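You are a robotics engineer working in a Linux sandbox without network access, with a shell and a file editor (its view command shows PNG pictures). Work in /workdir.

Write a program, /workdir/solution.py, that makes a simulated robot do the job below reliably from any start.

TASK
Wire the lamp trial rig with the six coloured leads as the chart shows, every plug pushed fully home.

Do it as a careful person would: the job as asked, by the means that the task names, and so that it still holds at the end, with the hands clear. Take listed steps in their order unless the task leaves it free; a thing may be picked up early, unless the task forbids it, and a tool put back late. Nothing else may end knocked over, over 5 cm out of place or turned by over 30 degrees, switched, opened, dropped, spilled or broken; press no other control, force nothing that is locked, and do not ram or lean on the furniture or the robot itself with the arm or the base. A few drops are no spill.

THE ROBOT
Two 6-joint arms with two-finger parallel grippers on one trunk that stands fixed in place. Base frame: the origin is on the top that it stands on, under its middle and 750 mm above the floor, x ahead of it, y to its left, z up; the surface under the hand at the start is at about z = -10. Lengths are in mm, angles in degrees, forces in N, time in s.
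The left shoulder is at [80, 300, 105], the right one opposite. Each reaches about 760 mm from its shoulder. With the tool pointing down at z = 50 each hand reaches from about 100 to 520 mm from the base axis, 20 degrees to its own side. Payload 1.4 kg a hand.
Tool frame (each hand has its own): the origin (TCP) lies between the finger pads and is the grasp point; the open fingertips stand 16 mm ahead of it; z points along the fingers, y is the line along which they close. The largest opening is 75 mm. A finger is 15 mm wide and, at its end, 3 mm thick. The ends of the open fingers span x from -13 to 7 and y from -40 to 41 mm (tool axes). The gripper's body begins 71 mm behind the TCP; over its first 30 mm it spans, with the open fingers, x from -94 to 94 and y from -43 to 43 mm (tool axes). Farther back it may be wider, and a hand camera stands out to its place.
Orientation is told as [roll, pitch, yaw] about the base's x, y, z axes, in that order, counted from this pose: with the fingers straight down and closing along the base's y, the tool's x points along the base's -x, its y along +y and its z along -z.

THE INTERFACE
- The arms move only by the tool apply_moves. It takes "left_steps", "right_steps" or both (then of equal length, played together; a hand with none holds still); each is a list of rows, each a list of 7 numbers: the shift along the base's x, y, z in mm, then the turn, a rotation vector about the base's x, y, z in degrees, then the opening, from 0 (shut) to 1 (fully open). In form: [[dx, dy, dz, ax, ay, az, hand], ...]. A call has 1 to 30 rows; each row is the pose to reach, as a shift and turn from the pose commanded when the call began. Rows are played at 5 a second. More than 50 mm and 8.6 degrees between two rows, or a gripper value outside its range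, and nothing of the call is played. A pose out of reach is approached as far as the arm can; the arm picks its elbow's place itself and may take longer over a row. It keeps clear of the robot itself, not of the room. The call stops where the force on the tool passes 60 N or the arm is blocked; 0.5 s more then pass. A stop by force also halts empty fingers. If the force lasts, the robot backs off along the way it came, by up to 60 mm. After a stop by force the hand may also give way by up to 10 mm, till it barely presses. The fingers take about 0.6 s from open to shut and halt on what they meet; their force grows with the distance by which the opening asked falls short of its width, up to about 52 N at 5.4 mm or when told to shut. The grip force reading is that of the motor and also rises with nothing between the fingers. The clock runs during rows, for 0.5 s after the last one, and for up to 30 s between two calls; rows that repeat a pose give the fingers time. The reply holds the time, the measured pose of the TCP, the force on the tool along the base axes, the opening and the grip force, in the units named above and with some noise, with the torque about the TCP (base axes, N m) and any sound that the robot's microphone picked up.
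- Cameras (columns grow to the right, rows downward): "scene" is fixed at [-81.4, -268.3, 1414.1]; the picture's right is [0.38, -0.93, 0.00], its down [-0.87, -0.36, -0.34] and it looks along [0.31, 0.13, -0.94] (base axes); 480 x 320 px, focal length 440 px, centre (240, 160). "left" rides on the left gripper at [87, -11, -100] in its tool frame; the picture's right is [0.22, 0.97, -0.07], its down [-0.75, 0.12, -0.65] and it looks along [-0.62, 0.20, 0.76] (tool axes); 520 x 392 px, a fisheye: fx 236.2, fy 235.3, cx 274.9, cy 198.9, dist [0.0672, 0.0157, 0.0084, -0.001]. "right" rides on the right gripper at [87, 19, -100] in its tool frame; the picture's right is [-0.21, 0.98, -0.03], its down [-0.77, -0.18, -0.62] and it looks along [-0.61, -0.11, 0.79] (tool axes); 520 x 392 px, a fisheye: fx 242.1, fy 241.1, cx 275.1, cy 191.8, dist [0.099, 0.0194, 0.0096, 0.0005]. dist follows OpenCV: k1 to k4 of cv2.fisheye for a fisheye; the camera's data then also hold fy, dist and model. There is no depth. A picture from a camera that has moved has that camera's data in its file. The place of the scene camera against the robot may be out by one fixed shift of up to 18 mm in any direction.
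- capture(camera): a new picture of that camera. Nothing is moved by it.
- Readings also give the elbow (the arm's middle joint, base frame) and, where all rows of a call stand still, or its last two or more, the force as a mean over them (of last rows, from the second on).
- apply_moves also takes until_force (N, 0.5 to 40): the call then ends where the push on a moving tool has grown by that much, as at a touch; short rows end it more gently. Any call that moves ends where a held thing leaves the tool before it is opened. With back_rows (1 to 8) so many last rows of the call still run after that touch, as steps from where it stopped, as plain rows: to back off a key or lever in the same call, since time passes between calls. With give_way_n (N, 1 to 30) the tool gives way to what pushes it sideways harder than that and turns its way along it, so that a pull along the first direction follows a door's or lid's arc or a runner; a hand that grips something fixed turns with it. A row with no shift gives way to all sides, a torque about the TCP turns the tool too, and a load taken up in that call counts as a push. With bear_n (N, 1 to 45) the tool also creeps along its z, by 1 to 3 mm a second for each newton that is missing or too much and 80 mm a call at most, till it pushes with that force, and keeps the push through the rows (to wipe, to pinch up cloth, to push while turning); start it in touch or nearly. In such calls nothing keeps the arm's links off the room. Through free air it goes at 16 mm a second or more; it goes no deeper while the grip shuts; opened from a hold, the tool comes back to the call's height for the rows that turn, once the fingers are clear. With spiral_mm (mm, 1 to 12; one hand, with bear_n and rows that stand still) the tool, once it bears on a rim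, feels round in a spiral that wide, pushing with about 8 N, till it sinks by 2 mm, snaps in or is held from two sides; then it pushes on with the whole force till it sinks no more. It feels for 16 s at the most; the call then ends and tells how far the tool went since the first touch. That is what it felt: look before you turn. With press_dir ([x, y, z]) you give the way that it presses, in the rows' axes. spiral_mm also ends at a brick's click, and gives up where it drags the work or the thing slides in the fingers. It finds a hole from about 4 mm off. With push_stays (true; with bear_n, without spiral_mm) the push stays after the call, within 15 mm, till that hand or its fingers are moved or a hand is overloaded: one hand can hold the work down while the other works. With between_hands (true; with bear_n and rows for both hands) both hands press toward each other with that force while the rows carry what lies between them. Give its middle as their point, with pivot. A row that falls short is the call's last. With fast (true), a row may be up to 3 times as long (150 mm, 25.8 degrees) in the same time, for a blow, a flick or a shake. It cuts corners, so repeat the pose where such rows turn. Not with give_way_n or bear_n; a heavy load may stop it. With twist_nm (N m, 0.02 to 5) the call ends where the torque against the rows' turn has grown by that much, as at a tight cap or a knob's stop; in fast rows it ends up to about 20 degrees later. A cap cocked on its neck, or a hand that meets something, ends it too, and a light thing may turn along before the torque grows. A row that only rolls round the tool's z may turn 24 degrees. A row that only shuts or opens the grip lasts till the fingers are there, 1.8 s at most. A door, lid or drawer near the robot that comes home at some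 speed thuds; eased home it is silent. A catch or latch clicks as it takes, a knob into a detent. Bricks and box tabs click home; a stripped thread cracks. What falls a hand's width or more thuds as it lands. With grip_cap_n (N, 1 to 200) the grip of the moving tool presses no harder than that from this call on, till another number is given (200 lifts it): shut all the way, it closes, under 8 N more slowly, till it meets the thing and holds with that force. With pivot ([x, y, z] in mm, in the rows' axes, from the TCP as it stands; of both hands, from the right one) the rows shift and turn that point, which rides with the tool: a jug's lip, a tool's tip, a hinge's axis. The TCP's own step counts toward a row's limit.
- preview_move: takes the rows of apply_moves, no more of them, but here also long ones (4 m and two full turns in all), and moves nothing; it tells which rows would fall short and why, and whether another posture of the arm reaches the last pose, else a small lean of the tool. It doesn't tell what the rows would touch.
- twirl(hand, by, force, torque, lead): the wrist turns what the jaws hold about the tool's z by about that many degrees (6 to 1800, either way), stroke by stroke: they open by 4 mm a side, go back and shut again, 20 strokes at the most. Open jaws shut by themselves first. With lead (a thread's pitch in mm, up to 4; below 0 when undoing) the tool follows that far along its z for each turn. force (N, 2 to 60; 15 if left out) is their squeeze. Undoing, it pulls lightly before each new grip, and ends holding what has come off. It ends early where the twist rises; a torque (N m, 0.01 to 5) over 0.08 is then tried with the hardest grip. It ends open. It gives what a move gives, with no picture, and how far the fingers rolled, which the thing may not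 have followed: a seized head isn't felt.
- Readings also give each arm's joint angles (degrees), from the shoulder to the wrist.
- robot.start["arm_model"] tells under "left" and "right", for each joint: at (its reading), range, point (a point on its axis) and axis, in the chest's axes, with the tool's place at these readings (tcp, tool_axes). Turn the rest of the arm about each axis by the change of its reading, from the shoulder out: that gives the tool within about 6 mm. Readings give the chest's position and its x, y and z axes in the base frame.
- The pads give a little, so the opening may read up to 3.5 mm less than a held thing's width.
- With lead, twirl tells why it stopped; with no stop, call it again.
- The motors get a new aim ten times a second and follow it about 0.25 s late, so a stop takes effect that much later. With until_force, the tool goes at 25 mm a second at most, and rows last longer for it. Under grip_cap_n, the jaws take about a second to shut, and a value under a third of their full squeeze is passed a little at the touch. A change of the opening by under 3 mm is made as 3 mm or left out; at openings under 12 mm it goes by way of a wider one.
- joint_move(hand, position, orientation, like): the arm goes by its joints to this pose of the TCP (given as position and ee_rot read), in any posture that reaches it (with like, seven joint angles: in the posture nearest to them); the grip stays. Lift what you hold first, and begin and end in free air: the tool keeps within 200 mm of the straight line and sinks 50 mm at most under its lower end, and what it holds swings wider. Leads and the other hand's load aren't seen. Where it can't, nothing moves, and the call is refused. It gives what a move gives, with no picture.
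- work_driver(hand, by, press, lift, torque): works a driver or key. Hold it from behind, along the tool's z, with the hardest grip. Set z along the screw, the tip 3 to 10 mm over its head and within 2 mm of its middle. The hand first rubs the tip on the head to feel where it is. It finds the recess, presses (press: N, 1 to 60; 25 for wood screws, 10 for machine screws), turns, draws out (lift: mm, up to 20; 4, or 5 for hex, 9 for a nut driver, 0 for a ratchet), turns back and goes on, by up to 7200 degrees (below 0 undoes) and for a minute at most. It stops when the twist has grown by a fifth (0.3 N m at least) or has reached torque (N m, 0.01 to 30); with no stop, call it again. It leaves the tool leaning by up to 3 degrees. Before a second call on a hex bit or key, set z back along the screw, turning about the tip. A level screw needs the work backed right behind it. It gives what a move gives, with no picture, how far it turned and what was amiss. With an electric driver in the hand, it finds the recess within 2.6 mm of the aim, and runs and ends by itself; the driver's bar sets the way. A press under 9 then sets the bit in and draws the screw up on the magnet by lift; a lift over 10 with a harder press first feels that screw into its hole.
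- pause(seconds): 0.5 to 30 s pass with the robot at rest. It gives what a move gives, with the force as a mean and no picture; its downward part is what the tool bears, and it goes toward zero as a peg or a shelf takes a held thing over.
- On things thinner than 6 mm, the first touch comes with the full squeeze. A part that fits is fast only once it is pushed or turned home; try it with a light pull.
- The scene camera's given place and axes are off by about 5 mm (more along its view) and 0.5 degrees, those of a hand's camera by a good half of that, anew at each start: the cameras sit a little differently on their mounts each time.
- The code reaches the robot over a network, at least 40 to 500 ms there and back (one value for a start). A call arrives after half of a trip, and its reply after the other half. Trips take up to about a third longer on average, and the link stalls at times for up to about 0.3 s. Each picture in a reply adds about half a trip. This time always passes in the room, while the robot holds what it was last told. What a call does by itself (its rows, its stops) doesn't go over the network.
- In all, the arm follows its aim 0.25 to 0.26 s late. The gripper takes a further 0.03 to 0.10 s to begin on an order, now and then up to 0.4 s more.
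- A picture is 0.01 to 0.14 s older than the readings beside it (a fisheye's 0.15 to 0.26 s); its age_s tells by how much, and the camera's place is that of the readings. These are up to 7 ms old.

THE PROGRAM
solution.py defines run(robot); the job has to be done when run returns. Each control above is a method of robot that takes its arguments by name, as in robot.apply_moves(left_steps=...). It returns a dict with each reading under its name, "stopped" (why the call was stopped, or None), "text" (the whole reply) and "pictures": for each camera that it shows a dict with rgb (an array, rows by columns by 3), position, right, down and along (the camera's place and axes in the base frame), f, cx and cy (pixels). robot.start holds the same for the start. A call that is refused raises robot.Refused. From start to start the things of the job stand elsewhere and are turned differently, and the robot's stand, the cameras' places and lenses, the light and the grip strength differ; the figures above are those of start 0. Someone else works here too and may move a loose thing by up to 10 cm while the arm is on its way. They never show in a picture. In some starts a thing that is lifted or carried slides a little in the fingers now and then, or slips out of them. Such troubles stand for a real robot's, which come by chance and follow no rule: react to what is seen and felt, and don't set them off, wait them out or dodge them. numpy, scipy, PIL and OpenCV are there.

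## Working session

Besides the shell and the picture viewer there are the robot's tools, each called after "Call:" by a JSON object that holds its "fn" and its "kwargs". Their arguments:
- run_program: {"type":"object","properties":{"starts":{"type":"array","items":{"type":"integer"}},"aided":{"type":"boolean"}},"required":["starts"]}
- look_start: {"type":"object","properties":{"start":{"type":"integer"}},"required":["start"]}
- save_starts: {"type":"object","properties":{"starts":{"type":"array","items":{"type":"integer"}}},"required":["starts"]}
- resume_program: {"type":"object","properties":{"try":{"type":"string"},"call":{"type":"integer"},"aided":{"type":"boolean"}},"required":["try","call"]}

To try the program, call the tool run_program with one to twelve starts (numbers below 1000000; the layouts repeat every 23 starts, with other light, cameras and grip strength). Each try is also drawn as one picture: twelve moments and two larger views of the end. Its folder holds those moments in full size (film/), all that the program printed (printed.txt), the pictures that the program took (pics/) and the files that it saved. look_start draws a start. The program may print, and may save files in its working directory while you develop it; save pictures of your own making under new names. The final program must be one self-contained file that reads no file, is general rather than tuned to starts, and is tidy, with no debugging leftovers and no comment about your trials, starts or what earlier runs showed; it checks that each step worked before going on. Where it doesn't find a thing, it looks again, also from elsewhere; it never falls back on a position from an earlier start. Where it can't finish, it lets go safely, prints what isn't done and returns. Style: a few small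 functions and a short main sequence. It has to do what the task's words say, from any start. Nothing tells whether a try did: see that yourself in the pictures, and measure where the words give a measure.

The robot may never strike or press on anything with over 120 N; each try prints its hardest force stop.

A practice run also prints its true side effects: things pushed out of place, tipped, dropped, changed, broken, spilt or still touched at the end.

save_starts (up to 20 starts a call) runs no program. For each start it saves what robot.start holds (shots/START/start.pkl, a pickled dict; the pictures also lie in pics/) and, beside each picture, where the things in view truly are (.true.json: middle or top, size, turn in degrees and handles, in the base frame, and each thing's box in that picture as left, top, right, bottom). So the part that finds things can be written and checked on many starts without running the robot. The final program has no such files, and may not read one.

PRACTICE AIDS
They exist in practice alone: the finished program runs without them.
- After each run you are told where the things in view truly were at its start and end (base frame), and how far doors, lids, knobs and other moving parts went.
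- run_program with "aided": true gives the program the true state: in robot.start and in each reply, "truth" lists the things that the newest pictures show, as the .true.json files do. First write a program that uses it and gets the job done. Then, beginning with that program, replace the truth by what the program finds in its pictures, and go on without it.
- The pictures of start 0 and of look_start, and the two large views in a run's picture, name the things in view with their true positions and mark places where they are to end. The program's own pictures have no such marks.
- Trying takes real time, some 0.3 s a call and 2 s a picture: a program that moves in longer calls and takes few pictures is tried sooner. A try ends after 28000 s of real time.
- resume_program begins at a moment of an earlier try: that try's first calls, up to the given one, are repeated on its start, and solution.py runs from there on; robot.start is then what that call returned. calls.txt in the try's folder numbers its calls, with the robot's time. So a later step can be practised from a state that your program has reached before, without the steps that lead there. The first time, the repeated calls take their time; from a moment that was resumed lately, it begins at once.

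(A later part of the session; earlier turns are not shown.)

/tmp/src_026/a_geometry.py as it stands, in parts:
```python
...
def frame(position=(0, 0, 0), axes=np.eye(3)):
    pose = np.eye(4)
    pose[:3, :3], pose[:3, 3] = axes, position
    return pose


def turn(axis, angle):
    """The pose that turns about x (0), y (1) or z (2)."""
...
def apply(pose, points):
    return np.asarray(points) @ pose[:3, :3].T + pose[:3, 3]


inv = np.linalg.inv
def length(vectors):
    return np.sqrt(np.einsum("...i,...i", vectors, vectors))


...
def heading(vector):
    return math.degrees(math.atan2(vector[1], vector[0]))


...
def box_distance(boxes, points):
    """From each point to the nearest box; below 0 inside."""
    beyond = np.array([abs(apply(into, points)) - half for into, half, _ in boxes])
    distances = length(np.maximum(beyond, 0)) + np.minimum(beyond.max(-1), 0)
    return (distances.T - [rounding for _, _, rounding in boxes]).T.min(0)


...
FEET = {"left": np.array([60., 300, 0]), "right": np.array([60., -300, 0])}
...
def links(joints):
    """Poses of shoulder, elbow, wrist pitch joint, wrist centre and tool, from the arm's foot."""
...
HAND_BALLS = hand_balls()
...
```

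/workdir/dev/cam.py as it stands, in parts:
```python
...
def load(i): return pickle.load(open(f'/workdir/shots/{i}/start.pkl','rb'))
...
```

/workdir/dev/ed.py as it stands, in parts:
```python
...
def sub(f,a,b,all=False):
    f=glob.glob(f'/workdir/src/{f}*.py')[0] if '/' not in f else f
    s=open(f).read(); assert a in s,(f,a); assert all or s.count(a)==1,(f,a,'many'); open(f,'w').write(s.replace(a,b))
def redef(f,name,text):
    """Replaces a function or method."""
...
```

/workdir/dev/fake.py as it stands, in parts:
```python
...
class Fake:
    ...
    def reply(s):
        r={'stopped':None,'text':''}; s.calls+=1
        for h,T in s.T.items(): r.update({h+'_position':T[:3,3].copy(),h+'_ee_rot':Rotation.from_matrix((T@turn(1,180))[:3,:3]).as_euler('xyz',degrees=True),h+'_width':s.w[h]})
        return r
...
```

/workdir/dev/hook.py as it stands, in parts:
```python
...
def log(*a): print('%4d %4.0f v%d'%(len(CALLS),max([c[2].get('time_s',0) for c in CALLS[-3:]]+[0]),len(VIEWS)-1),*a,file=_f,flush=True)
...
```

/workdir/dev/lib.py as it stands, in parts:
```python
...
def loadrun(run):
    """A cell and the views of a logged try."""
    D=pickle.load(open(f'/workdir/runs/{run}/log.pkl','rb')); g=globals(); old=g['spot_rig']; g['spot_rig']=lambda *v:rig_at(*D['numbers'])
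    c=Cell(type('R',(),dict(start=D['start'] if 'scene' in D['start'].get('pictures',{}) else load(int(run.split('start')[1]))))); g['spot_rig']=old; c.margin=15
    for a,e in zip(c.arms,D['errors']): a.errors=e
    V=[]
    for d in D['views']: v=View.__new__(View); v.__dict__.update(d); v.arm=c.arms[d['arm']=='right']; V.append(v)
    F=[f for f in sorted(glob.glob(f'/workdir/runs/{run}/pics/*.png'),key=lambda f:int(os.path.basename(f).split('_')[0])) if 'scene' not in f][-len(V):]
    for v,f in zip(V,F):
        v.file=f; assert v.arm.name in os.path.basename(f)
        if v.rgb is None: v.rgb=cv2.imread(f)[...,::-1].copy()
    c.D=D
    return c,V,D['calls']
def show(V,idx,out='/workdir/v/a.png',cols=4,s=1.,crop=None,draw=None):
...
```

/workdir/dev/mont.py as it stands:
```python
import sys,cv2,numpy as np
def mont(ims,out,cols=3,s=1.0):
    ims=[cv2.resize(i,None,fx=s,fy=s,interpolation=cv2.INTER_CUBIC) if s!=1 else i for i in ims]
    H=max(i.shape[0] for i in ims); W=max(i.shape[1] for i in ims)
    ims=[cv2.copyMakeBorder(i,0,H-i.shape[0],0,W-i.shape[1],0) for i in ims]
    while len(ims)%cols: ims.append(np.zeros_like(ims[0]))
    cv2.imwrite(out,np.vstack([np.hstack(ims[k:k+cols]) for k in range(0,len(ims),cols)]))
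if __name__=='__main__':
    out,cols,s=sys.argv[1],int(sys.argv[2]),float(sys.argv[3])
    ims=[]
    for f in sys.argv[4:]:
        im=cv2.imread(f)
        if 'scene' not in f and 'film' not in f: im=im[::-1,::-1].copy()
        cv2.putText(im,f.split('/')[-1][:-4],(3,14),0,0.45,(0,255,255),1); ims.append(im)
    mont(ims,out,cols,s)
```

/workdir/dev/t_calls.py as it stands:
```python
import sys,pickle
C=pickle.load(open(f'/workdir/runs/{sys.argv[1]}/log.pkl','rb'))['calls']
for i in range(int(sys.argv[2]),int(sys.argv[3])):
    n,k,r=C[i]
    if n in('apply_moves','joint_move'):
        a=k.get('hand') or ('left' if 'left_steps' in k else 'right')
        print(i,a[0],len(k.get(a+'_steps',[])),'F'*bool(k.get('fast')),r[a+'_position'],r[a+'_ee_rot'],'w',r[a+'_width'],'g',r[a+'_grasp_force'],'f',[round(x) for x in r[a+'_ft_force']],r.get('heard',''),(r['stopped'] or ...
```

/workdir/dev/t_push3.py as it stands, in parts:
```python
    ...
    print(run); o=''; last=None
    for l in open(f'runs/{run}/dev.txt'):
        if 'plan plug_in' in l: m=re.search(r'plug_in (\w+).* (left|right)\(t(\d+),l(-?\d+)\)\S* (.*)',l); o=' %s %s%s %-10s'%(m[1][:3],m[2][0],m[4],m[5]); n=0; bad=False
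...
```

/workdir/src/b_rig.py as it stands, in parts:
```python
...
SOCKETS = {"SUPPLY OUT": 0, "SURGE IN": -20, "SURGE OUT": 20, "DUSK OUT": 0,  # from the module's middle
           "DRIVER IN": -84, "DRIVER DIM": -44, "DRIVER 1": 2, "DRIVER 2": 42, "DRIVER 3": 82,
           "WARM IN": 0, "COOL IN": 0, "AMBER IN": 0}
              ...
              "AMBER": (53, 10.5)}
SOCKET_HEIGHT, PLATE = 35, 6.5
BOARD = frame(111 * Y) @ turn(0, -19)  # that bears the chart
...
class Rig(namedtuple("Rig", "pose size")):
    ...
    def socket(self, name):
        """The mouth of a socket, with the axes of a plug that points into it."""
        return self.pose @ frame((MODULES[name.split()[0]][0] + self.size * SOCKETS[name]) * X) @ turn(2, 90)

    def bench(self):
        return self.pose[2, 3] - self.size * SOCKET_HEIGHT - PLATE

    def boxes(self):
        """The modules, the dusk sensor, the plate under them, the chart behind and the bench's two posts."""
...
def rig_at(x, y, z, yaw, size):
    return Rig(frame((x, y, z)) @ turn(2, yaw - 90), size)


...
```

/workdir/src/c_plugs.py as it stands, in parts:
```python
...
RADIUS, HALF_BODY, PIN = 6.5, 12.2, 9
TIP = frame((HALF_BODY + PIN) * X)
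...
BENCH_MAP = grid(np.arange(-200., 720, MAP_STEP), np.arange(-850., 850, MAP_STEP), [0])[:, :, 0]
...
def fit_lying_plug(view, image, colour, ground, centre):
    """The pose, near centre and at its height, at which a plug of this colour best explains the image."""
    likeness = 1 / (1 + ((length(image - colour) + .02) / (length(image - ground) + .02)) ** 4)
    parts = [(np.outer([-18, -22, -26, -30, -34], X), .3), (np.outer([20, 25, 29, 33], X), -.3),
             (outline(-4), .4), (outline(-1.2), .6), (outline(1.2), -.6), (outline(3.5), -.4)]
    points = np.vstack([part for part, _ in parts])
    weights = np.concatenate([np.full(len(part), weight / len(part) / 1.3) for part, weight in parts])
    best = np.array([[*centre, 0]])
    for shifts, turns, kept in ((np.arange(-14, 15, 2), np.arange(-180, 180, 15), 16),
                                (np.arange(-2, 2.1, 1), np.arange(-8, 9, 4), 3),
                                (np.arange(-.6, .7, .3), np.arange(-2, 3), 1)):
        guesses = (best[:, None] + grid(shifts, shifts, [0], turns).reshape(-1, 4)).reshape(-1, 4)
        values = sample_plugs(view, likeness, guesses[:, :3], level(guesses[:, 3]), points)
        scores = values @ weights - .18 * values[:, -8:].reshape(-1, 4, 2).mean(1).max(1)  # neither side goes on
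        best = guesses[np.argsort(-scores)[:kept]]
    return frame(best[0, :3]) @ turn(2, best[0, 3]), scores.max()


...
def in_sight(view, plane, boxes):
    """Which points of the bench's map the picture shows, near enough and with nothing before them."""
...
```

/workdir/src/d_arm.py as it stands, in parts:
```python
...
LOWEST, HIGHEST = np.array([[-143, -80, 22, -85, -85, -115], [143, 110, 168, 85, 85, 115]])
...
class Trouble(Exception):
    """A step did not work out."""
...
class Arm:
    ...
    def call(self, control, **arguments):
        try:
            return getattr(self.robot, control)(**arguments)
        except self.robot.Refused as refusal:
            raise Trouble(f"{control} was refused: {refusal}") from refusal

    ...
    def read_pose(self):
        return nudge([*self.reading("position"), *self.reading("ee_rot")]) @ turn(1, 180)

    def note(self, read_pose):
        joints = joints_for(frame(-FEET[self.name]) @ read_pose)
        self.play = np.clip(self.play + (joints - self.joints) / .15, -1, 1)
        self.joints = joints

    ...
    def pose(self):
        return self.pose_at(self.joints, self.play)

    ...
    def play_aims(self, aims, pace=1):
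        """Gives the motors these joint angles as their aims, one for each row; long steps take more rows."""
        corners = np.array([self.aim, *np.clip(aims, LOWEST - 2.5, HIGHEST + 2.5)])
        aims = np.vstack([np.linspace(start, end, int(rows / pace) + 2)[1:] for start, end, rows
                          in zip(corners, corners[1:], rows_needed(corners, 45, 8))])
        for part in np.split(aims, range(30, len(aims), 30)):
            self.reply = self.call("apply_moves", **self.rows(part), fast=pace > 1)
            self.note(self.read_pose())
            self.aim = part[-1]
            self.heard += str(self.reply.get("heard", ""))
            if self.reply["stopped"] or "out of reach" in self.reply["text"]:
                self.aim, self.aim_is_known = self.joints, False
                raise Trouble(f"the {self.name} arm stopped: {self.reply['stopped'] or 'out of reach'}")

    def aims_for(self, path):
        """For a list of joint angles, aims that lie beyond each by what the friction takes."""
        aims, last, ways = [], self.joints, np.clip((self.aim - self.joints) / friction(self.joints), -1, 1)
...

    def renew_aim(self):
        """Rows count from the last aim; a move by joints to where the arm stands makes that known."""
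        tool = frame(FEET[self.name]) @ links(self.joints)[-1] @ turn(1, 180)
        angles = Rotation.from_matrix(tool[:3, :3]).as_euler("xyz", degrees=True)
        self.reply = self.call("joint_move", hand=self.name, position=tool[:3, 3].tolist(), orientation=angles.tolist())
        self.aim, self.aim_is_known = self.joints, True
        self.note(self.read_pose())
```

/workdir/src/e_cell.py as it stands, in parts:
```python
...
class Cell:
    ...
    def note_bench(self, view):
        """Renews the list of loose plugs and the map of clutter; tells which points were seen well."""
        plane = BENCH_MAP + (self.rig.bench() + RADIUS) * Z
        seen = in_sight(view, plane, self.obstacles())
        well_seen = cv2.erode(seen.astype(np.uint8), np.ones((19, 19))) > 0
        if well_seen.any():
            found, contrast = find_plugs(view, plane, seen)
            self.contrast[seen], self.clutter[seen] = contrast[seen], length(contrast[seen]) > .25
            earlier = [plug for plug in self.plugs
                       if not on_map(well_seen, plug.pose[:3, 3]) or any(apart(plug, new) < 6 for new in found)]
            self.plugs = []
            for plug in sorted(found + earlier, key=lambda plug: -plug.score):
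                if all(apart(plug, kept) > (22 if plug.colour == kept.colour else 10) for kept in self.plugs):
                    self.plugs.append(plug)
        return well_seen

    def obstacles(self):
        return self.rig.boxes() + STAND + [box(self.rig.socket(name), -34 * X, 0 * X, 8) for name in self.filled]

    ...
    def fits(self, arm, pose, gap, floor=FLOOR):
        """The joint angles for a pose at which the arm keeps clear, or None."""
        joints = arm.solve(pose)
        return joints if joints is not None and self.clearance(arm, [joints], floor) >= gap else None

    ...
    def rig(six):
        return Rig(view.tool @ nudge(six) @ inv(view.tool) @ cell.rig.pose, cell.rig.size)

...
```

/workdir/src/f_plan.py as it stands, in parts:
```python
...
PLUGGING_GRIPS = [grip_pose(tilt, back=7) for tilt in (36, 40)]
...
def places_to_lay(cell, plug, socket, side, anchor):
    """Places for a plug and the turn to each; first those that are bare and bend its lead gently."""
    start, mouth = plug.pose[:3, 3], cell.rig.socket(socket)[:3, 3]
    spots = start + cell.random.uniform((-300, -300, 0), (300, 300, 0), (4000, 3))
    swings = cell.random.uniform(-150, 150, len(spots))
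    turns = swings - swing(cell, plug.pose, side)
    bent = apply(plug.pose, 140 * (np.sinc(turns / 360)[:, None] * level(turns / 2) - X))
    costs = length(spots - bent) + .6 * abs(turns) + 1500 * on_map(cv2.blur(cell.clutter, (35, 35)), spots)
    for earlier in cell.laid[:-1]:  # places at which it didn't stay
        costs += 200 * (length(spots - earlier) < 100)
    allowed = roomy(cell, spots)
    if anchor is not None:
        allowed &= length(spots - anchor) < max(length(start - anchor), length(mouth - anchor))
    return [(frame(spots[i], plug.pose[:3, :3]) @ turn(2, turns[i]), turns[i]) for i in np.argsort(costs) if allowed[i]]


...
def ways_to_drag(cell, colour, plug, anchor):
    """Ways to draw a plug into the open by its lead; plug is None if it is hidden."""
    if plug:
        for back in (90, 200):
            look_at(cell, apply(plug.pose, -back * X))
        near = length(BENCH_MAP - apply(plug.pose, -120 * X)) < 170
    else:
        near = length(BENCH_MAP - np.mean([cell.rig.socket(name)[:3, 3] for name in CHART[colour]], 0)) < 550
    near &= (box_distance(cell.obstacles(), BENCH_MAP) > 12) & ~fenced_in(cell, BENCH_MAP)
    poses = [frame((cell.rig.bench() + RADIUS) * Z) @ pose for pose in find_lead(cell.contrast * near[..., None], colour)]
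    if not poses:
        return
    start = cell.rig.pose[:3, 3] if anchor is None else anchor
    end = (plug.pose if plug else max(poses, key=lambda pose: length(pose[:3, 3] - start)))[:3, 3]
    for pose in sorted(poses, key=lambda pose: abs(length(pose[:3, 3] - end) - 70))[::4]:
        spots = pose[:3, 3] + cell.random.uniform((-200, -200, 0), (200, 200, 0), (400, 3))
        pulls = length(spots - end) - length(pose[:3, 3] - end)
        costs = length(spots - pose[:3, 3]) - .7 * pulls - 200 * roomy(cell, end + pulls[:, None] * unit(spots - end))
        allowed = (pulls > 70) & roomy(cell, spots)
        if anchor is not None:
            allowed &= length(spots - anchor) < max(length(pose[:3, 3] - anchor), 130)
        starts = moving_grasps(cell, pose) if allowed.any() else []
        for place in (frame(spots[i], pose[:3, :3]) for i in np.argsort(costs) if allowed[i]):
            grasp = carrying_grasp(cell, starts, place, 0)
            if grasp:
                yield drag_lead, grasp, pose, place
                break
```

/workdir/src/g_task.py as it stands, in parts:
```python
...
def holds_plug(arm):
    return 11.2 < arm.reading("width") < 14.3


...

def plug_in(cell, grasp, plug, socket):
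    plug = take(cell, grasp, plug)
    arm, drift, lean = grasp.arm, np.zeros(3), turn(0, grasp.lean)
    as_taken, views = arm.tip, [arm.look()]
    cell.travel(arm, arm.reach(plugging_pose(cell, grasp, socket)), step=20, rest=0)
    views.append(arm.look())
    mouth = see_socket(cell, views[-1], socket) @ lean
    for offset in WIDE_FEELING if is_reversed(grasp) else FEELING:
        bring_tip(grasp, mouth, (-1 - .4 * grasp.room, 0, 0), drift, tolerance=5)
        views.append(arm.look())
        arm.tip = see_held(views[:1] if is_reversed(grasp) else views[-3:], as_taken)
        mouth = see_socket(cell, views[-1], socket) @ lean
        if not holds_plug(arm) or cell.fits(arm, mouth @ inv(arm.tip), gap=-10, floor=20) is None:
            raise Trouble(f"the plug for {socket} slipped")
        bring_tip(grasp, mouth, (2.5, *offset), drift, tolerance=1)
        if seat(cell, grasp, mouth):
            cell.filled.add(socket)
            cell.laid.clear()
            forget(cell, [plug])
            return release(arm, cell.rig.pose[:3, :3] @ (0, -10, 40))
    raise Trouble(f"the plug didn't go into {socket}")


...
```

View /workdir/v/a.png

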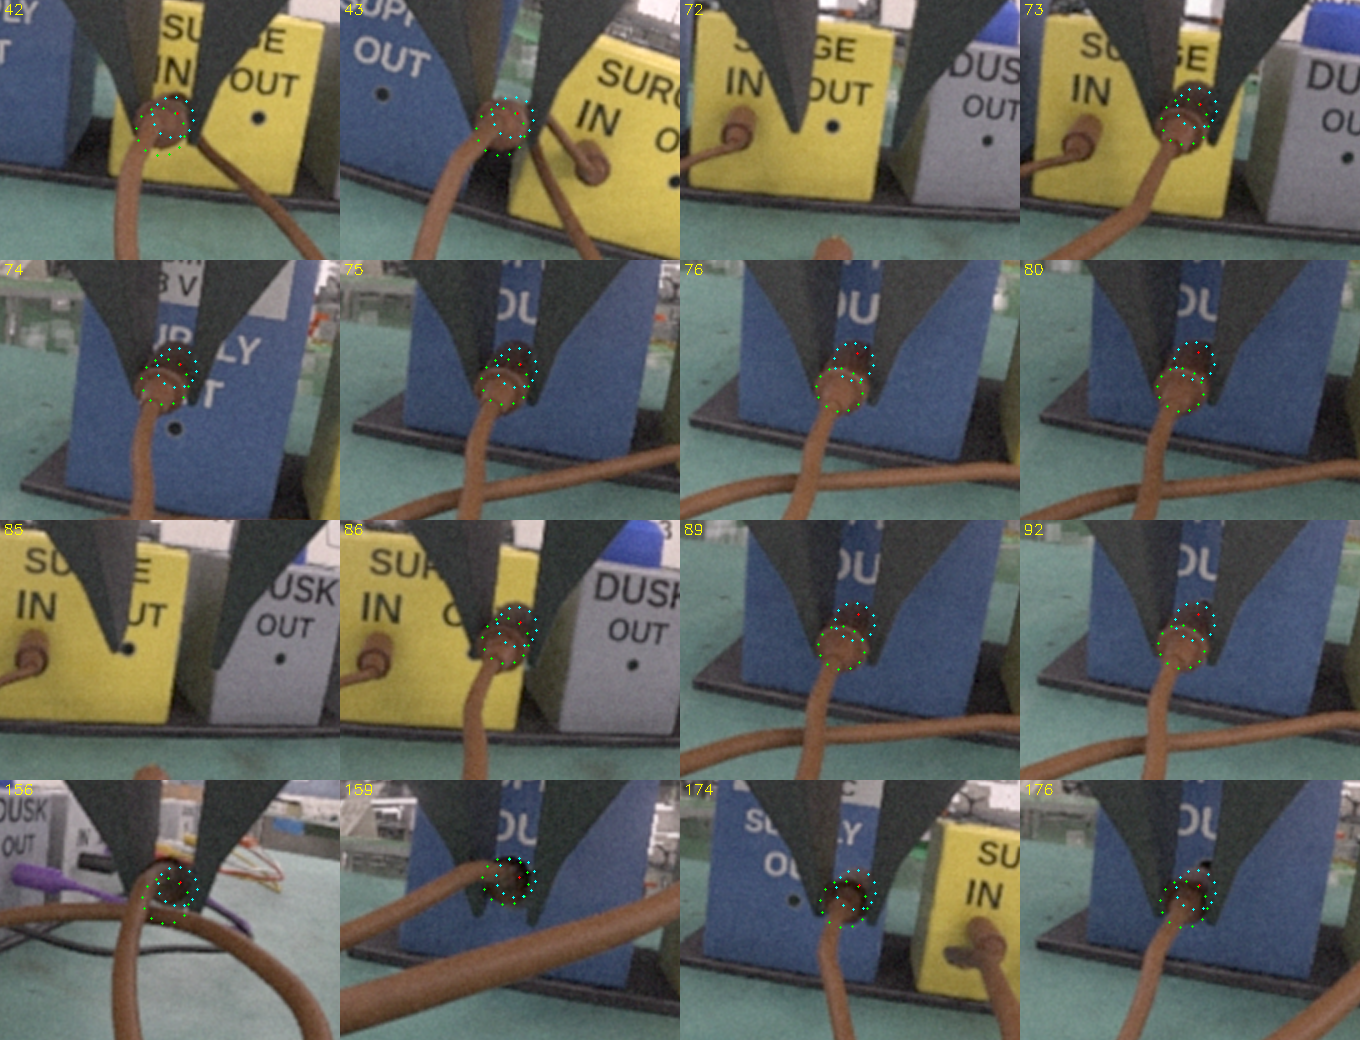

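```bash
cd /workdir && grep " take " runs/027_start57/dev.txt; python3 dev/t_calls.py 027_start57 484 505;  python3 dev/t_calls.py 027_start57 1232 1246; cat > /tmp/t.py <<'E'
exec(open('/workdir/dev/lib.py').read())
c,V,C=loadrun('027_start57'); print(c.D['numbers'],[(inv(g)@TIP)[:3,3] for g in PLUGGING_GRIPS]); 
for i in (75,76,176):
    v=V[i]; P=apply(v.tool,HAND_BALLS[:,:3]); d=box_distance(c.rig.boxes(),P)-HAND_BALLS[:,3]; print(i,d.min(),HAND_BALLS[d.argmin()],(inv(c.rig.socket('SUPPLY OUT'))@v.tool)[:3,3],(inv(c.rig.socket('SUPPLY OUT'))@v.tool)[:3,2])
show(V,[71,72,73,76,85,86,155,156,173],cols=3,s=.9)
E
python3 /tmp/t.py
```

```text
  96  172 v24 take 12.2 [-20.    0.   24.4]
 235  340 v41 take 12.6 [-13.9   0.   24.5]
 469  625 v70 take 12.6 [22.3  0.   7.2]
 487  655 v72 take 12.9 [-20.   0.  27.]
 577  833 v85 take 12.6 [-21.    0.   27.4]
 673 1033 v97 take 12.2 [-21.7   0.   27.4]
 700 1078 v102 take 12.2 [-18.4   0.   24.4]
 723 1111 v106 take 12.6 [-16.    0.   26.7]
 752 1160 v111 take 12.2 [-18.8   0.   25.5]
 781 1214 v115 take 12.2 [-20.8   0.   25.1]
 806 1252 v120 take 12.2 [-20.8   0.   26.5]
 830 1289 v124 take 12.2 [-18.4   0.   24.8]
 886 1378 v130 take 12.6 [-18.4   0.    6.5]
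 905 1405 v132 take 12.2 [-21.1   0.   25.8]
 930 1444 v136 take 12.6 [-21.8   0.   26.4]
 967 1509 v141 take 12.2 [-21.1   0.   25.3]
1072 1672 v155 take 12.9 [-21.2   0.   27.6]
1216 1922 v171 take 12.9 [-17.9   0.   15. ]
1234 1947 v173 take 12.2 [-18.4   0.   26.1]
484 l 5  [319.0, 80.2, 10.6] [4.2, -37.2, -13.4] w 26.2 g 0.1 f [-4, 3, 10]  
485 l 3  [322.0, 75.8, 10.2] [3.1, -38.4, -12.6] w 12.9 g 56.0 f [-1, 1, 5]  
486 l 5  [324.9, 75.6, 71.2] [2.0, -38.2, -11.8] w 12.9 g 55.8 f [-1, -1, -1]  
489 l 7  [333.5, 200.3, 75.4] [2.1, -37.3, 0.2] w 12.9 g 56.1 f [0, -1, 0]  
491 l 12  [344.2, 201.0, 42.8] [2.6, -37.7, -0.7] w 12.9 g 56.1 f [-1, 0, -2]  
493 l 13  [351.8, 201.4, 50.3] [1.8, -26.6, 0.2] w 12.9 g 56.0 f [-8, 0, 3]  
494 l 12  [348.7, 202.0, 47.9] [1.8, -26.0, 0.1] w 12.9 g 56.0 f [-7, 0, 2]  
495 l 12  [349.2, 201.0, 49.2] [1.7, -25.8, 0.0] w 12.9 g 56.2 f [-8, 0, 2]  
496 l 6 F [353.1, 200.5, 51.2] [1.3, -27.1, 0.5] w 12.9 g 56.4 f [-5, 0, 3]  
497 l 8 F [354.8, 199.9, 52.0] [1.0, -27.4, 1.0] w 12.9 g 56.2 f [-6, 1, 3]  
498 l 10 F [356.1, 200.2, 52.8] [1.3, -27.9, 0.9] w 12.9 g 55.9 f [-1, 0, 0]  stopped in row 6 (left hand): the arm was blocked (hand on something o
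499 l 11 F [357.5, 200.9, 53.7] [1.6, -28.3, 0.6] w 12.9 g 55.9 f [0, 1, -1]  stopped in row 6 (left hand): the arm was blocked (hand on something o
500 l 6  [347.9, 197.7, 48.4] [0.9, -28.1, 0.8] w 12.9 g 55.8 f [2, 0, 0]  
501 l 12  [349.2, 198.1, 50.4] [1.1, -28.1, 0.6] w 12.9 g 55.9 f [-2, 0, 0]  
503 l 12  [354.4, 201.6, 51.1] [1.3, -27.7, 0.7] w 12.9 g 55.7 f [-6, 0, 2]  
504 l 6 F [354.2, 201.7, 51.5] [1.4, -27.4, 0.6] w 12.9 g 56.0 f [-5, 2, 1]  
1232 l 3  [299.7, 168.9, 9.1] [2.3, -38.4, -5.5] w 12.6 g 55.6 f [-2, 0, 6]  
1233 l 5  [299.5, 170.3, 69.5] [2.2, -38.2, -5.2] w 12.2 g 55.9 f [0, 1, -1]  
1236 l 3  [332.5, 201.9, 70.6] [2.7, -37.0, -0.2] w 12.2 g 55.8 f [-2, -1, -1]  
1238 l 12  [342.8, 201.6, 41.5] [2.8, -37.6, -0.9] w 12.2 g 56.2 f [-1, 0, 0]  
1240 l 12  [351.6, 202.5, 45.2] [2.5, -36.1, -1.1] w 12.2 g 55.9 f [-8, 1, 5]  
1241 l 6 F [351.5, 201.7, 45.3] [2.5, -36.2, -1.2] w 12.2 g 55.8 f [-4, 0, 2]  
1242 l 8 F [359.7, 201.9, 46.7] [2.3, -37.9, -0.5] w 12.2 g 56.3 f [-1, 0, 1] snap 
1243 l 3  [365.1, 199.2, 49.5] [1.5, -39.4, -0.1] w 22.4 g 0.0 f [0, 0, 1]  
1244 l 3  [358.5, 197.4, 91.3] [1.2, -40.0, -0.1] w 22.4 g 0.1 f [1, 0, -2]  
[np.float64(403.0768781358366), np.float64(-184.49284993300762), np.float64(44.51393172693306), 1.7329605904657628, np.float64(1.0392509947941895)] [array([-20.63,   0.  ,  26.32]), array([-19.78,   0.  ,  28.15])]
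75 25.71183851146811 [-56.  36. -44.   3.] [-43.32   0.12   5.73] [ 0.64 -0.   -0.77]
76 8.02688341649958 [-56. -36. -44.   3.] [-37.19  -2.04  11.91] [ 0.51 -0.   -0.86]
176 26.863107723823937 [-56.  36. -44.   3.] [-44.75   0.66   3.95] [ 0.64  0.   -0.77]
```

View /workdir/v/a.png

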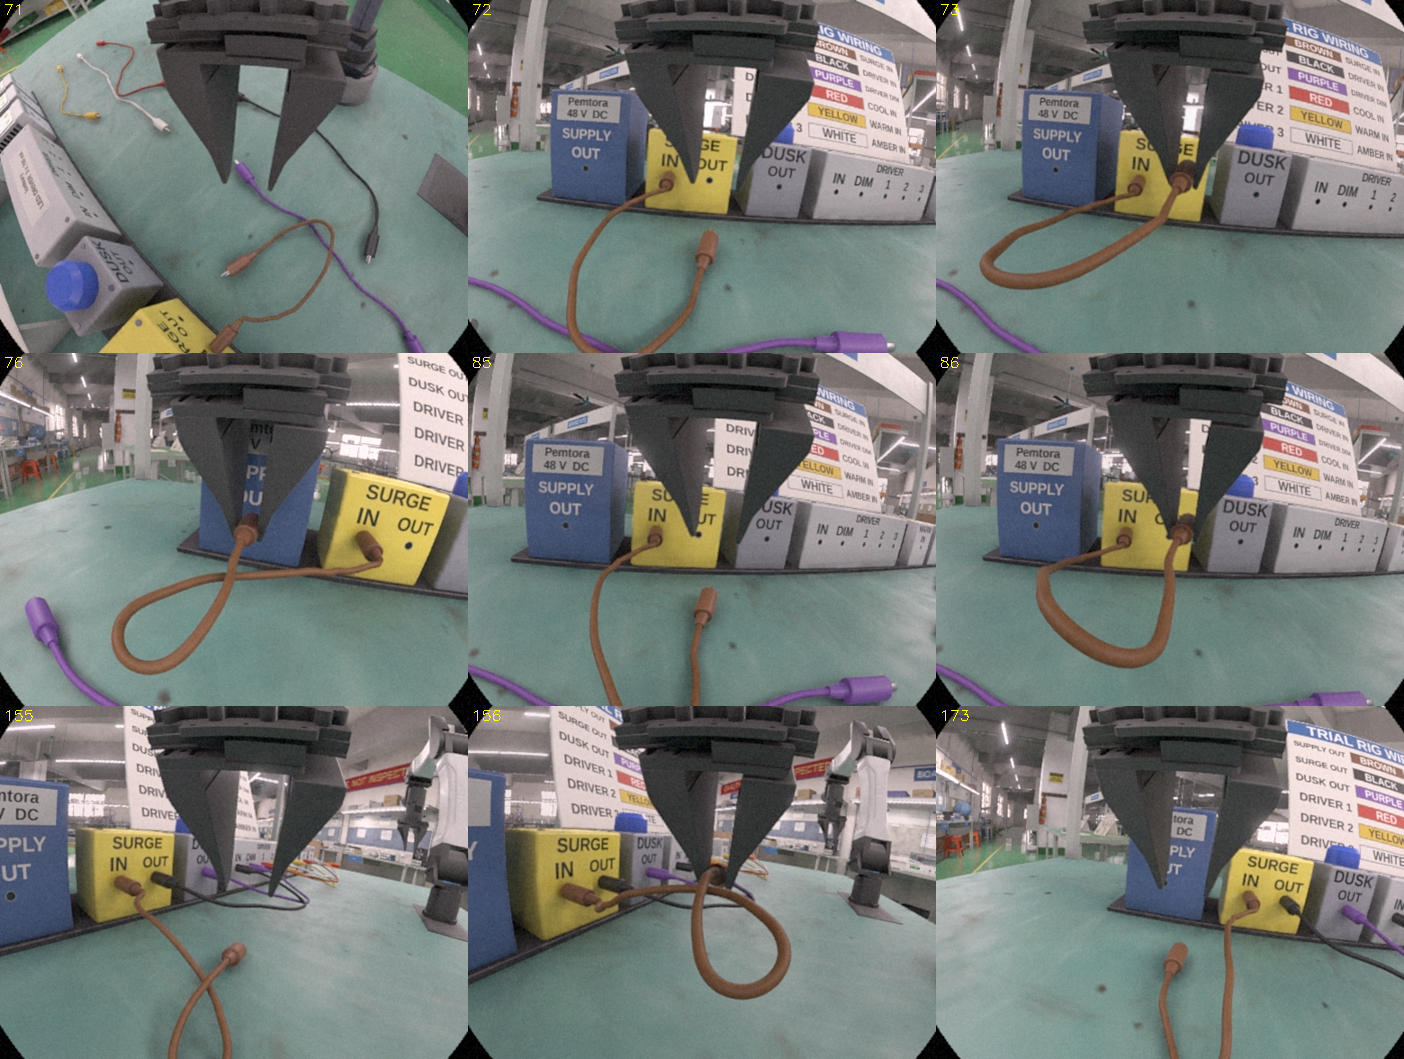

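```bash
cd /workdir && cat > /tmp/t.py <<'E'
exec(open('/workdir/dev/lib.py').read())
W=[]
for run,idx in (('027_start56',[59,60,62]),('026_start70',[47,48,169])):
    c,V,C=loadrun(run)
    for i in idx:
        c.plugs=[]; c.filled=V[i].filled; c.note_bench(V[i]); V[i].P=c.plugs; W.append(V[i]); print(i,[(p.colour,p.pose[:2,3].round(),round(heading(p.pose[:,0])),round(p.score,2)) for p in c.plugs])
show(W,range(6),cols=3,s=.9,draw=lambda v:[(apply(p.pose,[(0,0,0),(21,0,0)]),(0,0,255)) for p in v.P])
E
python3 /tmp/t.py; python3 dev/sm.py 027_start56 551 644 f
```

```text
59 [('purple', array([ 221., -132.]), -97, np.float64(0.94)), ('red', array([ 218., -172.]), 142, np.float64(0.91))]
60 [('red', array([ 218., -171.]), 144, np.float64(0.87)), ('purple', array([ 223., -127.]), 76, np.float64(0.74))]
62 [('red', array([ 218., -170.]), 143, np.float64(0.86)), ('purple', array([ 223., -128.]), 76, np.float64(0.75))]
47 [('white', array([ 228., -435.]), 53, np.float64(0.82))]
48 [('white', array([ 241., -421.]), 55, np.float64(0.69))]
169 []
 lay
551 v86 red. (283,-124|90) 0.91 r(t36) DRIVER 1 h88:.95 w12.0 0[-23.4 0.1 27.4] t[-11.9 -0.8 -3.5] held(-0.5,-0.8,-0) 0[-11.3 -1.6 -4. ] t[ 2.2 0.6 -0.5] p[ 2.2 0.6 -0.5] p[ 2.8 0.7 -0.3] p[ 2.5 0.7 -0.3]| t[-8.9 -0.6 1.4] held(-0.5,-1.2,-1) 0[-9.7 -1. 0.1] t[ 0.6 -0.1 1.1] t[ 1.4 -1.2 1.4] t[0.8 1.3 3.3] t[ 0.6 -0.9 0.5] p[ 0.6 -0.9 0.5] p[1.1 0.2 1.1] p[1. 0.7 1. ]| t[-8.2 0.5 1.3] held(-0.8,-1.0,-0) 0[-8.5 0.1 1.5] t[ 1.2 -0. -1.3] p[ 1.2 -0. -1.3] p[ 2. 0.5 -1. ] p[ 2.6 -0. -0.7]| t[-9.7 0.9 0.6] held(-0.8,-1.0,-0) 0[-10.2 1. 0. ] t[ 0.9 -3.2 -1.7] t[ 1.5 -1.9 2.3] t[ 1.1 -2.2 -1.8] t[ 1.3 -0.7 -0.3] p[ 1.3 -0.7 -0.3] p[ 2.7 -0.8 0.6] p[ 2.8 -0.8 0.6]| t[-8.3 -0.8 2.4] held(-0.8,-1.0,-0) 0[-8.8 -0.9 2.1] t[ 0.1 2.4 -0.7] p[ 0.1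 2.4 -0.7] p[ 0.8 2.2 -0.5] p[1.6 2.2 0.2] p[1.6 2.5 0.1]| t[-10.1 -1. 0.5] held(-0.5,-1.0,-0) 0[-10.4 -0.8 0.3] t[1.2 2.2 1.2] p[1.2 2.2 1.2] p[0.9 2.1 0.9] p[1.3 1.8 0.9]| t[-7.6 0.4 1.8] held(-0.8,-1.1,-1) 0[-8. 0.2 1.6] t[ 0.4 -2.5 -4. ] t[ 1.1 -1.2 -0.4] t[ 1. -1.7 -1.1] p[ 1. -1.7 -1.1] p[ 2.3 -2. -0.5] IN check_sockets end [] real 1388
```

View /workdir/v/a.png

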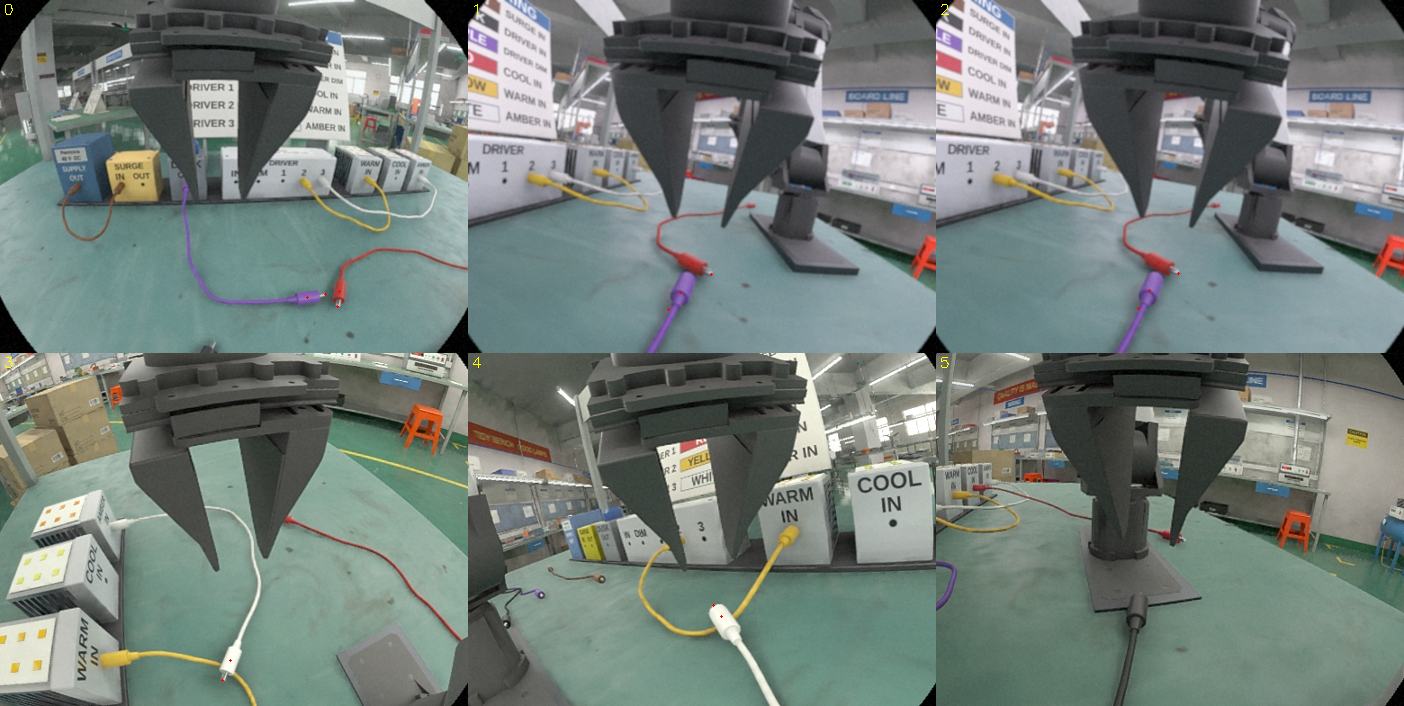

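```bash
cd /workdir && cat > /tmp/e.py <<'E'
import sys; sys.path.insert(0,'dev')
from ed import *
sub('c','''    likeness = 1 / (1 + ((length(image - colour) + .02) / (length(image - ground) + .02)) ** 4)
''','''    from_ground = np.minimum(length(image - ground), length(colour - ground))
    likeness = 1 / (1 + ((length(image - colour) + .02) / (from_ground + .02)) ** 4)
''')
redef('d','renew_aim','''
    def renew_aim(self):
        """Rows count from the last aim; a move by joints to about where the arm stands makes that known."""
        joints = np.clip(self.joints, LOWEST, HIGHEST)
        tool = frame(FEET[self.name]) @ links(joints)[-1] @ turn(1, 180)
        angles = Rotation.from_matrix(tool[:3, :3]).as_euler("xyz", degrees=True)
        self.reply = self.call("joint_move", hand=self.name, position=tool[:3, 3].tolist(), orientation=angles.tolist())
        self.aim, self.aim_is_known = joints, True
        self.note(self.read_pose())
''')
sub('d','''                self.aim, self.aim_is_known = self.joints, False
                raise Trouble(f"the {self.name} arm stopped: {self.reply['stopped'] or 'out of reach'}")
''','''                self.aim, self.aim_is_known = self.joints, False
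                if "row 1: joint" in self.reply["text"]:  # pushed past its end, from where no row is played
                    self.renew_aim()
                raise Trouble(f"the {self.name} arm stopped: {self.reply['stopped'] or 'out of reach'}")
''')
sub('e','''        seen = in_sight(view, plane, self.obstacles())
''','''        seen = in_sight(view, plane, self.obstacles()) & (abs(apply(inv(self.rig.pose), plane)[..., 0]) < HALF_BENCH)
''')
sub('b','SOCKET_HEIGHT, PLATE = 35, 6.5','SOCKET_HEIGHT, PLATE, HALF_BENCH = 35, 6.5, 690')
sub('f','''    poses = [frame((cell.rig.bench()''','''    if anchor is not None:
        near &= length(BENCH_MAP - anchor) > 100  # nearer to its socket the lead hangs in the air
    poses = [frame((cell.rig.bench()''')
sub('g','''def plug_in(''','''def tip_to_steer(cell, arm, mouth, seen):
    """The held plug's tip, taken as less askew than seen where the hand has no room to set it straight."""
    for slant in (0, 2, -2, 4, -4, 6, -6, 8, -8):
        tip = seen @ turn(1, slant)
        if holds_plug(arm) and cell.fits(arm, mouth @ frame(PIN * X) @ inv(tip), gap=-3, floor=20) is not None:
            return tip
    raise Trouble("the plug slipped in the fingers")


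def plug_in(''')
E
python3 /tmp/e.py; grep -n "gap=-10" -B3 -A3 src/g_task.py; sed -n '/def balls/,/^$/p' src/d_arm.py
```

```text
181-        views.append(arm.look())
182-        arm.tip = see_held(views[:1] if is_reversed(grasp) else views[-3:], as_taken)
183-        mouth = see_socket(cell, views[-1], socket) @ lean
184:        if not holds_plug(arm) or cell.fits(arm, mouth @ inv(arm.tip), gap=-10, floor=20) is None:
185-            raise Trouble(f"the plug for {socket} slipped")
186-        bring_tip(grasp, mouth, (2.5, *offset), drift, tolerance=1)
187-        if seat(cell, grasp, mouth):
    def balls(self, joints):
        balls = arm_balls(self.foot(), joints + self.errors[0])
        if self.tip is None:
            return balls
        return np.vstack([balls, [*(self.pose_at(joints) @ self.tip)[:3, 3], RADIUS]])
```

```bash
cd /workdir && cat > /tmp/t.py <<'E'
exec(open('/workdir/dev/lib.py').read())
O=[]
for run in [r for r in sorted(os.listdir('runs')) if r>'023' and r[-2:] not in('54','89')]:
    D=pickle.load(open(f'runs/{run}/log.pkl','rb')); rig=rig_at(*D['numbers']); W=D['views']
    for e in D['events']:
        if e[0]=='push_in':
            v=[w for w in W if w['call']<=e[1]][-1]; later=[w for w in W if w['call']>e[1]]
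            m=e[3][2]; name=min(SOCKETS,key=lambda n:length(rig.socket(n)[:3,3]-m[:3,3]))
            L=[l for l in open(f'runs/{run}/dev.txt') if 'held(' in l and int(l.split()[0])<=e[1]][-1]; y,z,p=eval(L.split('held')[1])
            k=W.index(v) if False else [i for i,w in enumerate(W) if w is v][0]
            while W[k-1]['tip'] is not None: k-=1
            tip=W[k]['tip']@frame((0,y,z))@turn(1,-p); pose=frame(rig.socket(name)[:3,3],m[:3,:3])@frame(PIN*X)@inv(tip)
            O.append((min(box_distance(rig.boxes(),apply(pose,HAND_BALLS[:,:3]))-HAND_BALLS[:,3]),name,p,e[4],run[9:]))
seen=set()
for o in sorted(O):
    k=(round(o[0]),o[1],o[3],o[4])
    if k not in seen and o[0]<10: seen.add(k); print('%.1f'%o[0],*o[1:])
E
python3 /tmp/t.py
```

```text
Traceback (most recent call last):
  File "/tmp/t.py", line 8, in <module>
    m=e[3][2]; name=min(SOCKETS,key=lambda n:length(rig.socket(n)[:3,3]-m[:3,3]))
      ~~~~^^^
IndexError: list index out of range
```

```bash
cd /workdir && sed -i 's/m=e\[3\]\[2\]/m=[x for x in e[3] if isinstance(x,np.ndarray) and x.shape==(4,4)][0]/' /tmp/t.py && python3 /tmp/t.py
```

```text
-7.7 SUPPLY OUT 12 False 57
-7.4 SUPPLY OUT 11 False 57
-6.3 SUPPLY OUT 10 False 57
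-4.6 SUPPLY OUT 9 False 57
-3.2 SUPPLY OUT 8 False 57
0.7 SUPPLY OUT 1 True 47
2.3 DRIVER 2 0 True 22
2.3 DRIVER IN 4 True 53
2.5 DUSK OUT -2 False 20
2.7 DRIVER 3 -1 True 22
3.2 SUPPLY OUT 0 True 51
3.2 DUSK OUT 0 True 46
3.3 SUPPLY OUT 1 True 1
3.3 WARM IN 9 False 20
3.6 DRIVER IN 2 False 12
3.8 SUPPLY OUT 1 True 57
4.0 DRIVER IN 1 True 12
4.1 SUPPLY OUT 1 True 53
4.1 SURGE IN -1 True 46
4.1 DRIVER 3 1 True 48
4.5 SURGE OUT 0 False 15
4.5 SURGE OUT 0 False 15
4.6 DRIVER 3 0 False 1
4.7 SURGE OUT 2 True 51
4.8 DRIVER 3 -5 False 22
4.8 SUPPLY OUT 0 True 1
4.9 SUPPLY OUT 2 True 48
4.9 DRIVER DIM -2 True 1
5.1 DRIVER 3 -1 True 1
5.2 WARM IN 4 False 20
5.2 SUPPLY OUT 1 True 46
5.2 DUSK OUT 0 True 6
5.5 DRIVER 3 1 True 70
5.6 DUSK OUT 1 True 22
5.6 WARM IN 6 False 20
5.7 DRIVER 3 0 True 46
5.8 DRIVER 3 5 False 6
5.9 DRIVER 1 0 True 1
5.9 AMBER IN 2 True 15
6.0 AMBER IN 0 False 6
6.0 AMBER IN 1 True 48
6.0 DRIVER 3 0 True 1
6.1 SUPPLY OUT 1 True 12
6.1 WARM IN -1 True 55
6.2 DRIVER IN 9 False 22
6.2 COOL IN 1 False 57
6.2 SUPPLY OUT 0 True 6
6.2 COOL IN 1 True 57
6.3 DRIVER 3 4 True 6
6.3 SURGE IN 2 False 15
6.3 DRIVER 3 1 True 47
6.4 DRIVER 2 0 True 57
6.4 DRIVER 1 -1 False 46
6.4 DRIVER 1 -1 True 46
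6.5 SUPPLY OUT 0 True 56
6.5 SURGE IN 1 False 15
6.6 SURGE IN 1 True 48
6.6 SURGE IN 0 True 57
6.6 DRIVER 1 2 True 51
6.6 WARM IN 4 False 20
6.6 DRIVER DIM 2 True 47
6.6 COOL IN 0 True 48
6.7 SURGE IN 0 False 22
6.8 DRIVER IN 2 True 48
6.8 DRIVER 2 1 True 46
6.8 SURGE IN 0 True 22
6.9 SURGE OUT 0 True 53
6.9 SURGE OUT 0 False 53
6.9 COOL IN 2 True 51
7.0 DRIVER IN 1 True 1
7.2 AMBER IN 0 False 1
7.2 AMBER IN 0 True 1
7.2 DUSK OUT 1 True 57
7.3 DRIVER DIM 0 True 70
7.3 WARM IN 0 True 6
7.3 AMBER IN 0 True 66
7.4 AMBER IN -1 True 6
7.4 WARM IN 0 False 15
7.4 WARM IN 0 True 15
7.4 SUPPLY OUT 1 True 22
7.4 DRIVER 3 1 True 22
7.5 SUPPLY OUT 0 False 70
7.5 SUPPLY OUT 0 True 70
7.5 SURGE IN 0 True 6
7.5 DRIVER DIM 0 True 46
7.6 DRIVER 1 1 True 22
7.6 DUSK OUT 1 True 15
7.6 WARM IN 2 False 20
7.6 DRIVER IN 6 False 22
7.6 DRIVER IN 6 True 22
7.6 SURGE OUT -1 True 55
7.6 DRIVER 1 1 False 22
7.6 SUPPLY OUT 0 True 55
7.7 DRIVER 3 1 False 51
7.7 DRIVER IN 0 True 6
7.7 SURGE IN 0 True 55
7.7 DRIVER 3 1 True 51
7.7 DRIVER 3 1 True 57
7.7 SURGE IN 0 True 51
7.8 SURGE OUT 1 False 48
7.8 SURGE IN 0 True 53
7.8 DRIVER 3 1 True 56
7.8 DRIVER 1 1 True 48
7.9 DRIVER 3 1 True 12
7.9 DRIVER IN 0 True 55
7.9 WARM IN 0 True 1
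7.9 DRIVER 2 0 True 48
8.0 DRIVER IN 1 False 57
8.0 DUSK OUT 1 True 48
8.0 DRIVER IN 1 True 57
8.0 SURGE OUT -1 True 1
8.0 SURGE IN 0 True 47
8.0 AMBER IN 1 True 53
8.1 DUSK OUT 1 True 1
8.1 DRIVER DIM 0 False 1
8.1 COOL IN 2 True 46
8.2 SUPPLY OUT 0 True 15
8.2 DRIVER DIM 0 True 6
8.2 SUPPLY OUT 0 True 22
8.2 WARM IN 0 True 22
8.2 DRIVER DIM 0 False 6
8.2 SURGE OUT 0 True 6
8.2 DRIVER 1 0 True 15
8.2 COOL IN 0 True 47
8.2 SURGE OUT 0 True 48
8.3 DRIVER 1 0 False 15
8.3 DRIVER 1 0 False 47
8.3 SURGE IN 0 False 12
8.3 DRIVER DIM 0 True 48
8.3 SURGE OUT 2 True 46
8.4 DRIVER DIM 1 False 51
8.4 DRIVER DIM 1 True 51
8.4 WARM IN 0 True 53
8.4 WARM IN 1 True 46
8.4 DRIVER 1 1 True 57
8.4 DRIVER 2 0 True 6
8.4 SURGE OUT 0 True 66
8.5 DRIVER 2 0 True 20
8.5 DRIVER DIM 0 False 1
8.5 DRIVER IN 0 False 56
8.5 COOL IN 0 True 53
8.5 DRIVER DIM 0 True 1
8.5 WARM IN 0 True 66
8.6 SURGE IN 0 True 12
8.6 SURGE IN 0 False 12
8.6 SURGE OUT 0 False 15
8.6 DRIVER 3 -1 True 55
8.6 DRIVER 2 1 True 51
8.6 SURGE OUT 0 True 15
8.7 WARM IN 1 True 51
8.7 DRIVER IN 1 True 66
8.7 DRIVER 2 0 True 66
8.7 DUSK OUT 0 True 53
8.7 AMBER IN 1 True 22
8.7 WARM IN 4 False 20
8.7 DUSK OUT 1 False 51
8.7 AMBER IN 1 True 57
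8.8 DUSK OUT 1 True 51
8.8 DUSK OUT 1 True 22
8.8 DRIVER DIM 1 True 53
8.8 DRIVER DIM 0 True 57
8.8 AMBER IN 1 True 47
8.8 DRIVER 1 0 False 56
8.8 DRIVER 3 1 False 53
8.8 DRIVER DIM -1 False 47
8.9 SURGE OUT 0 True 1
8.9 DRIVER 3 1 True 66
8.9 COOL IN 0 True 12
8.9 DRIVER 2 0 True 55
8.9 DRIVER DIM 0 True 22
8.9 AMBER IN 2 True 12
9.0 SURGE OUT -1 True 56
9.0 DRIVER 1 1 True 53
9.0 DRIVER 1 1 False 53
9.0 WARM IN 0 True 48
9.0 DUSK OUT 0 True 1
9.1 DRIVER 1 0 True 6
9.1 DRIVER 2 0 True 56
9.2 COOL IN 0 True 55
9.2 COOL IN 0 False 55
9.2 SURGE IN -1 True 56
9.2 COOL IN 0 True 1
9.2 DRIVER 3 0 True 53
9.3 SURGE OUT 0 True 47
9.3 AMBER IN 1 True 51
9.3 DRIVER 2 0 True 53
9.3 DUSK OUT 2 True 47
9.3 DRIVER 1 -1 True 56
9.3 AMBER IN 0 False 56
9.3 AMBER IN 0 True 56
9.4 SURGE IN 0 True 1
9.4 AMBER IN 1 True 70
9.4 COOL IN 0 True 56
9.4 DRIVER 1 -1 True 66
9.4 WARM IN 1 True 47
9.4 DRIVER IN -2 True 56
9.5 DUSK OUT -1 True 66
9.5 DRIVER 3 1 True 15
9.5 DRIVER 1 0 False 53
9.5 DRIVER 1 2 True 12
9.6 DRIVER DIM 0 True 66
9.6 DRIVER IN 0 True 46
9.7 SURGE OUT -1 True 70
9.7 SURGE OUT 0 True 57
9.7 DRIVER 1 1 True 22
9.7 WARM IN 2 False 20
9.8 AMBER IN 0 True 55
9.8 WARM IN 1 True 57
9.8 DRIVER IN 1 True 1
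10.0 AMBER IN 1 True 46
```

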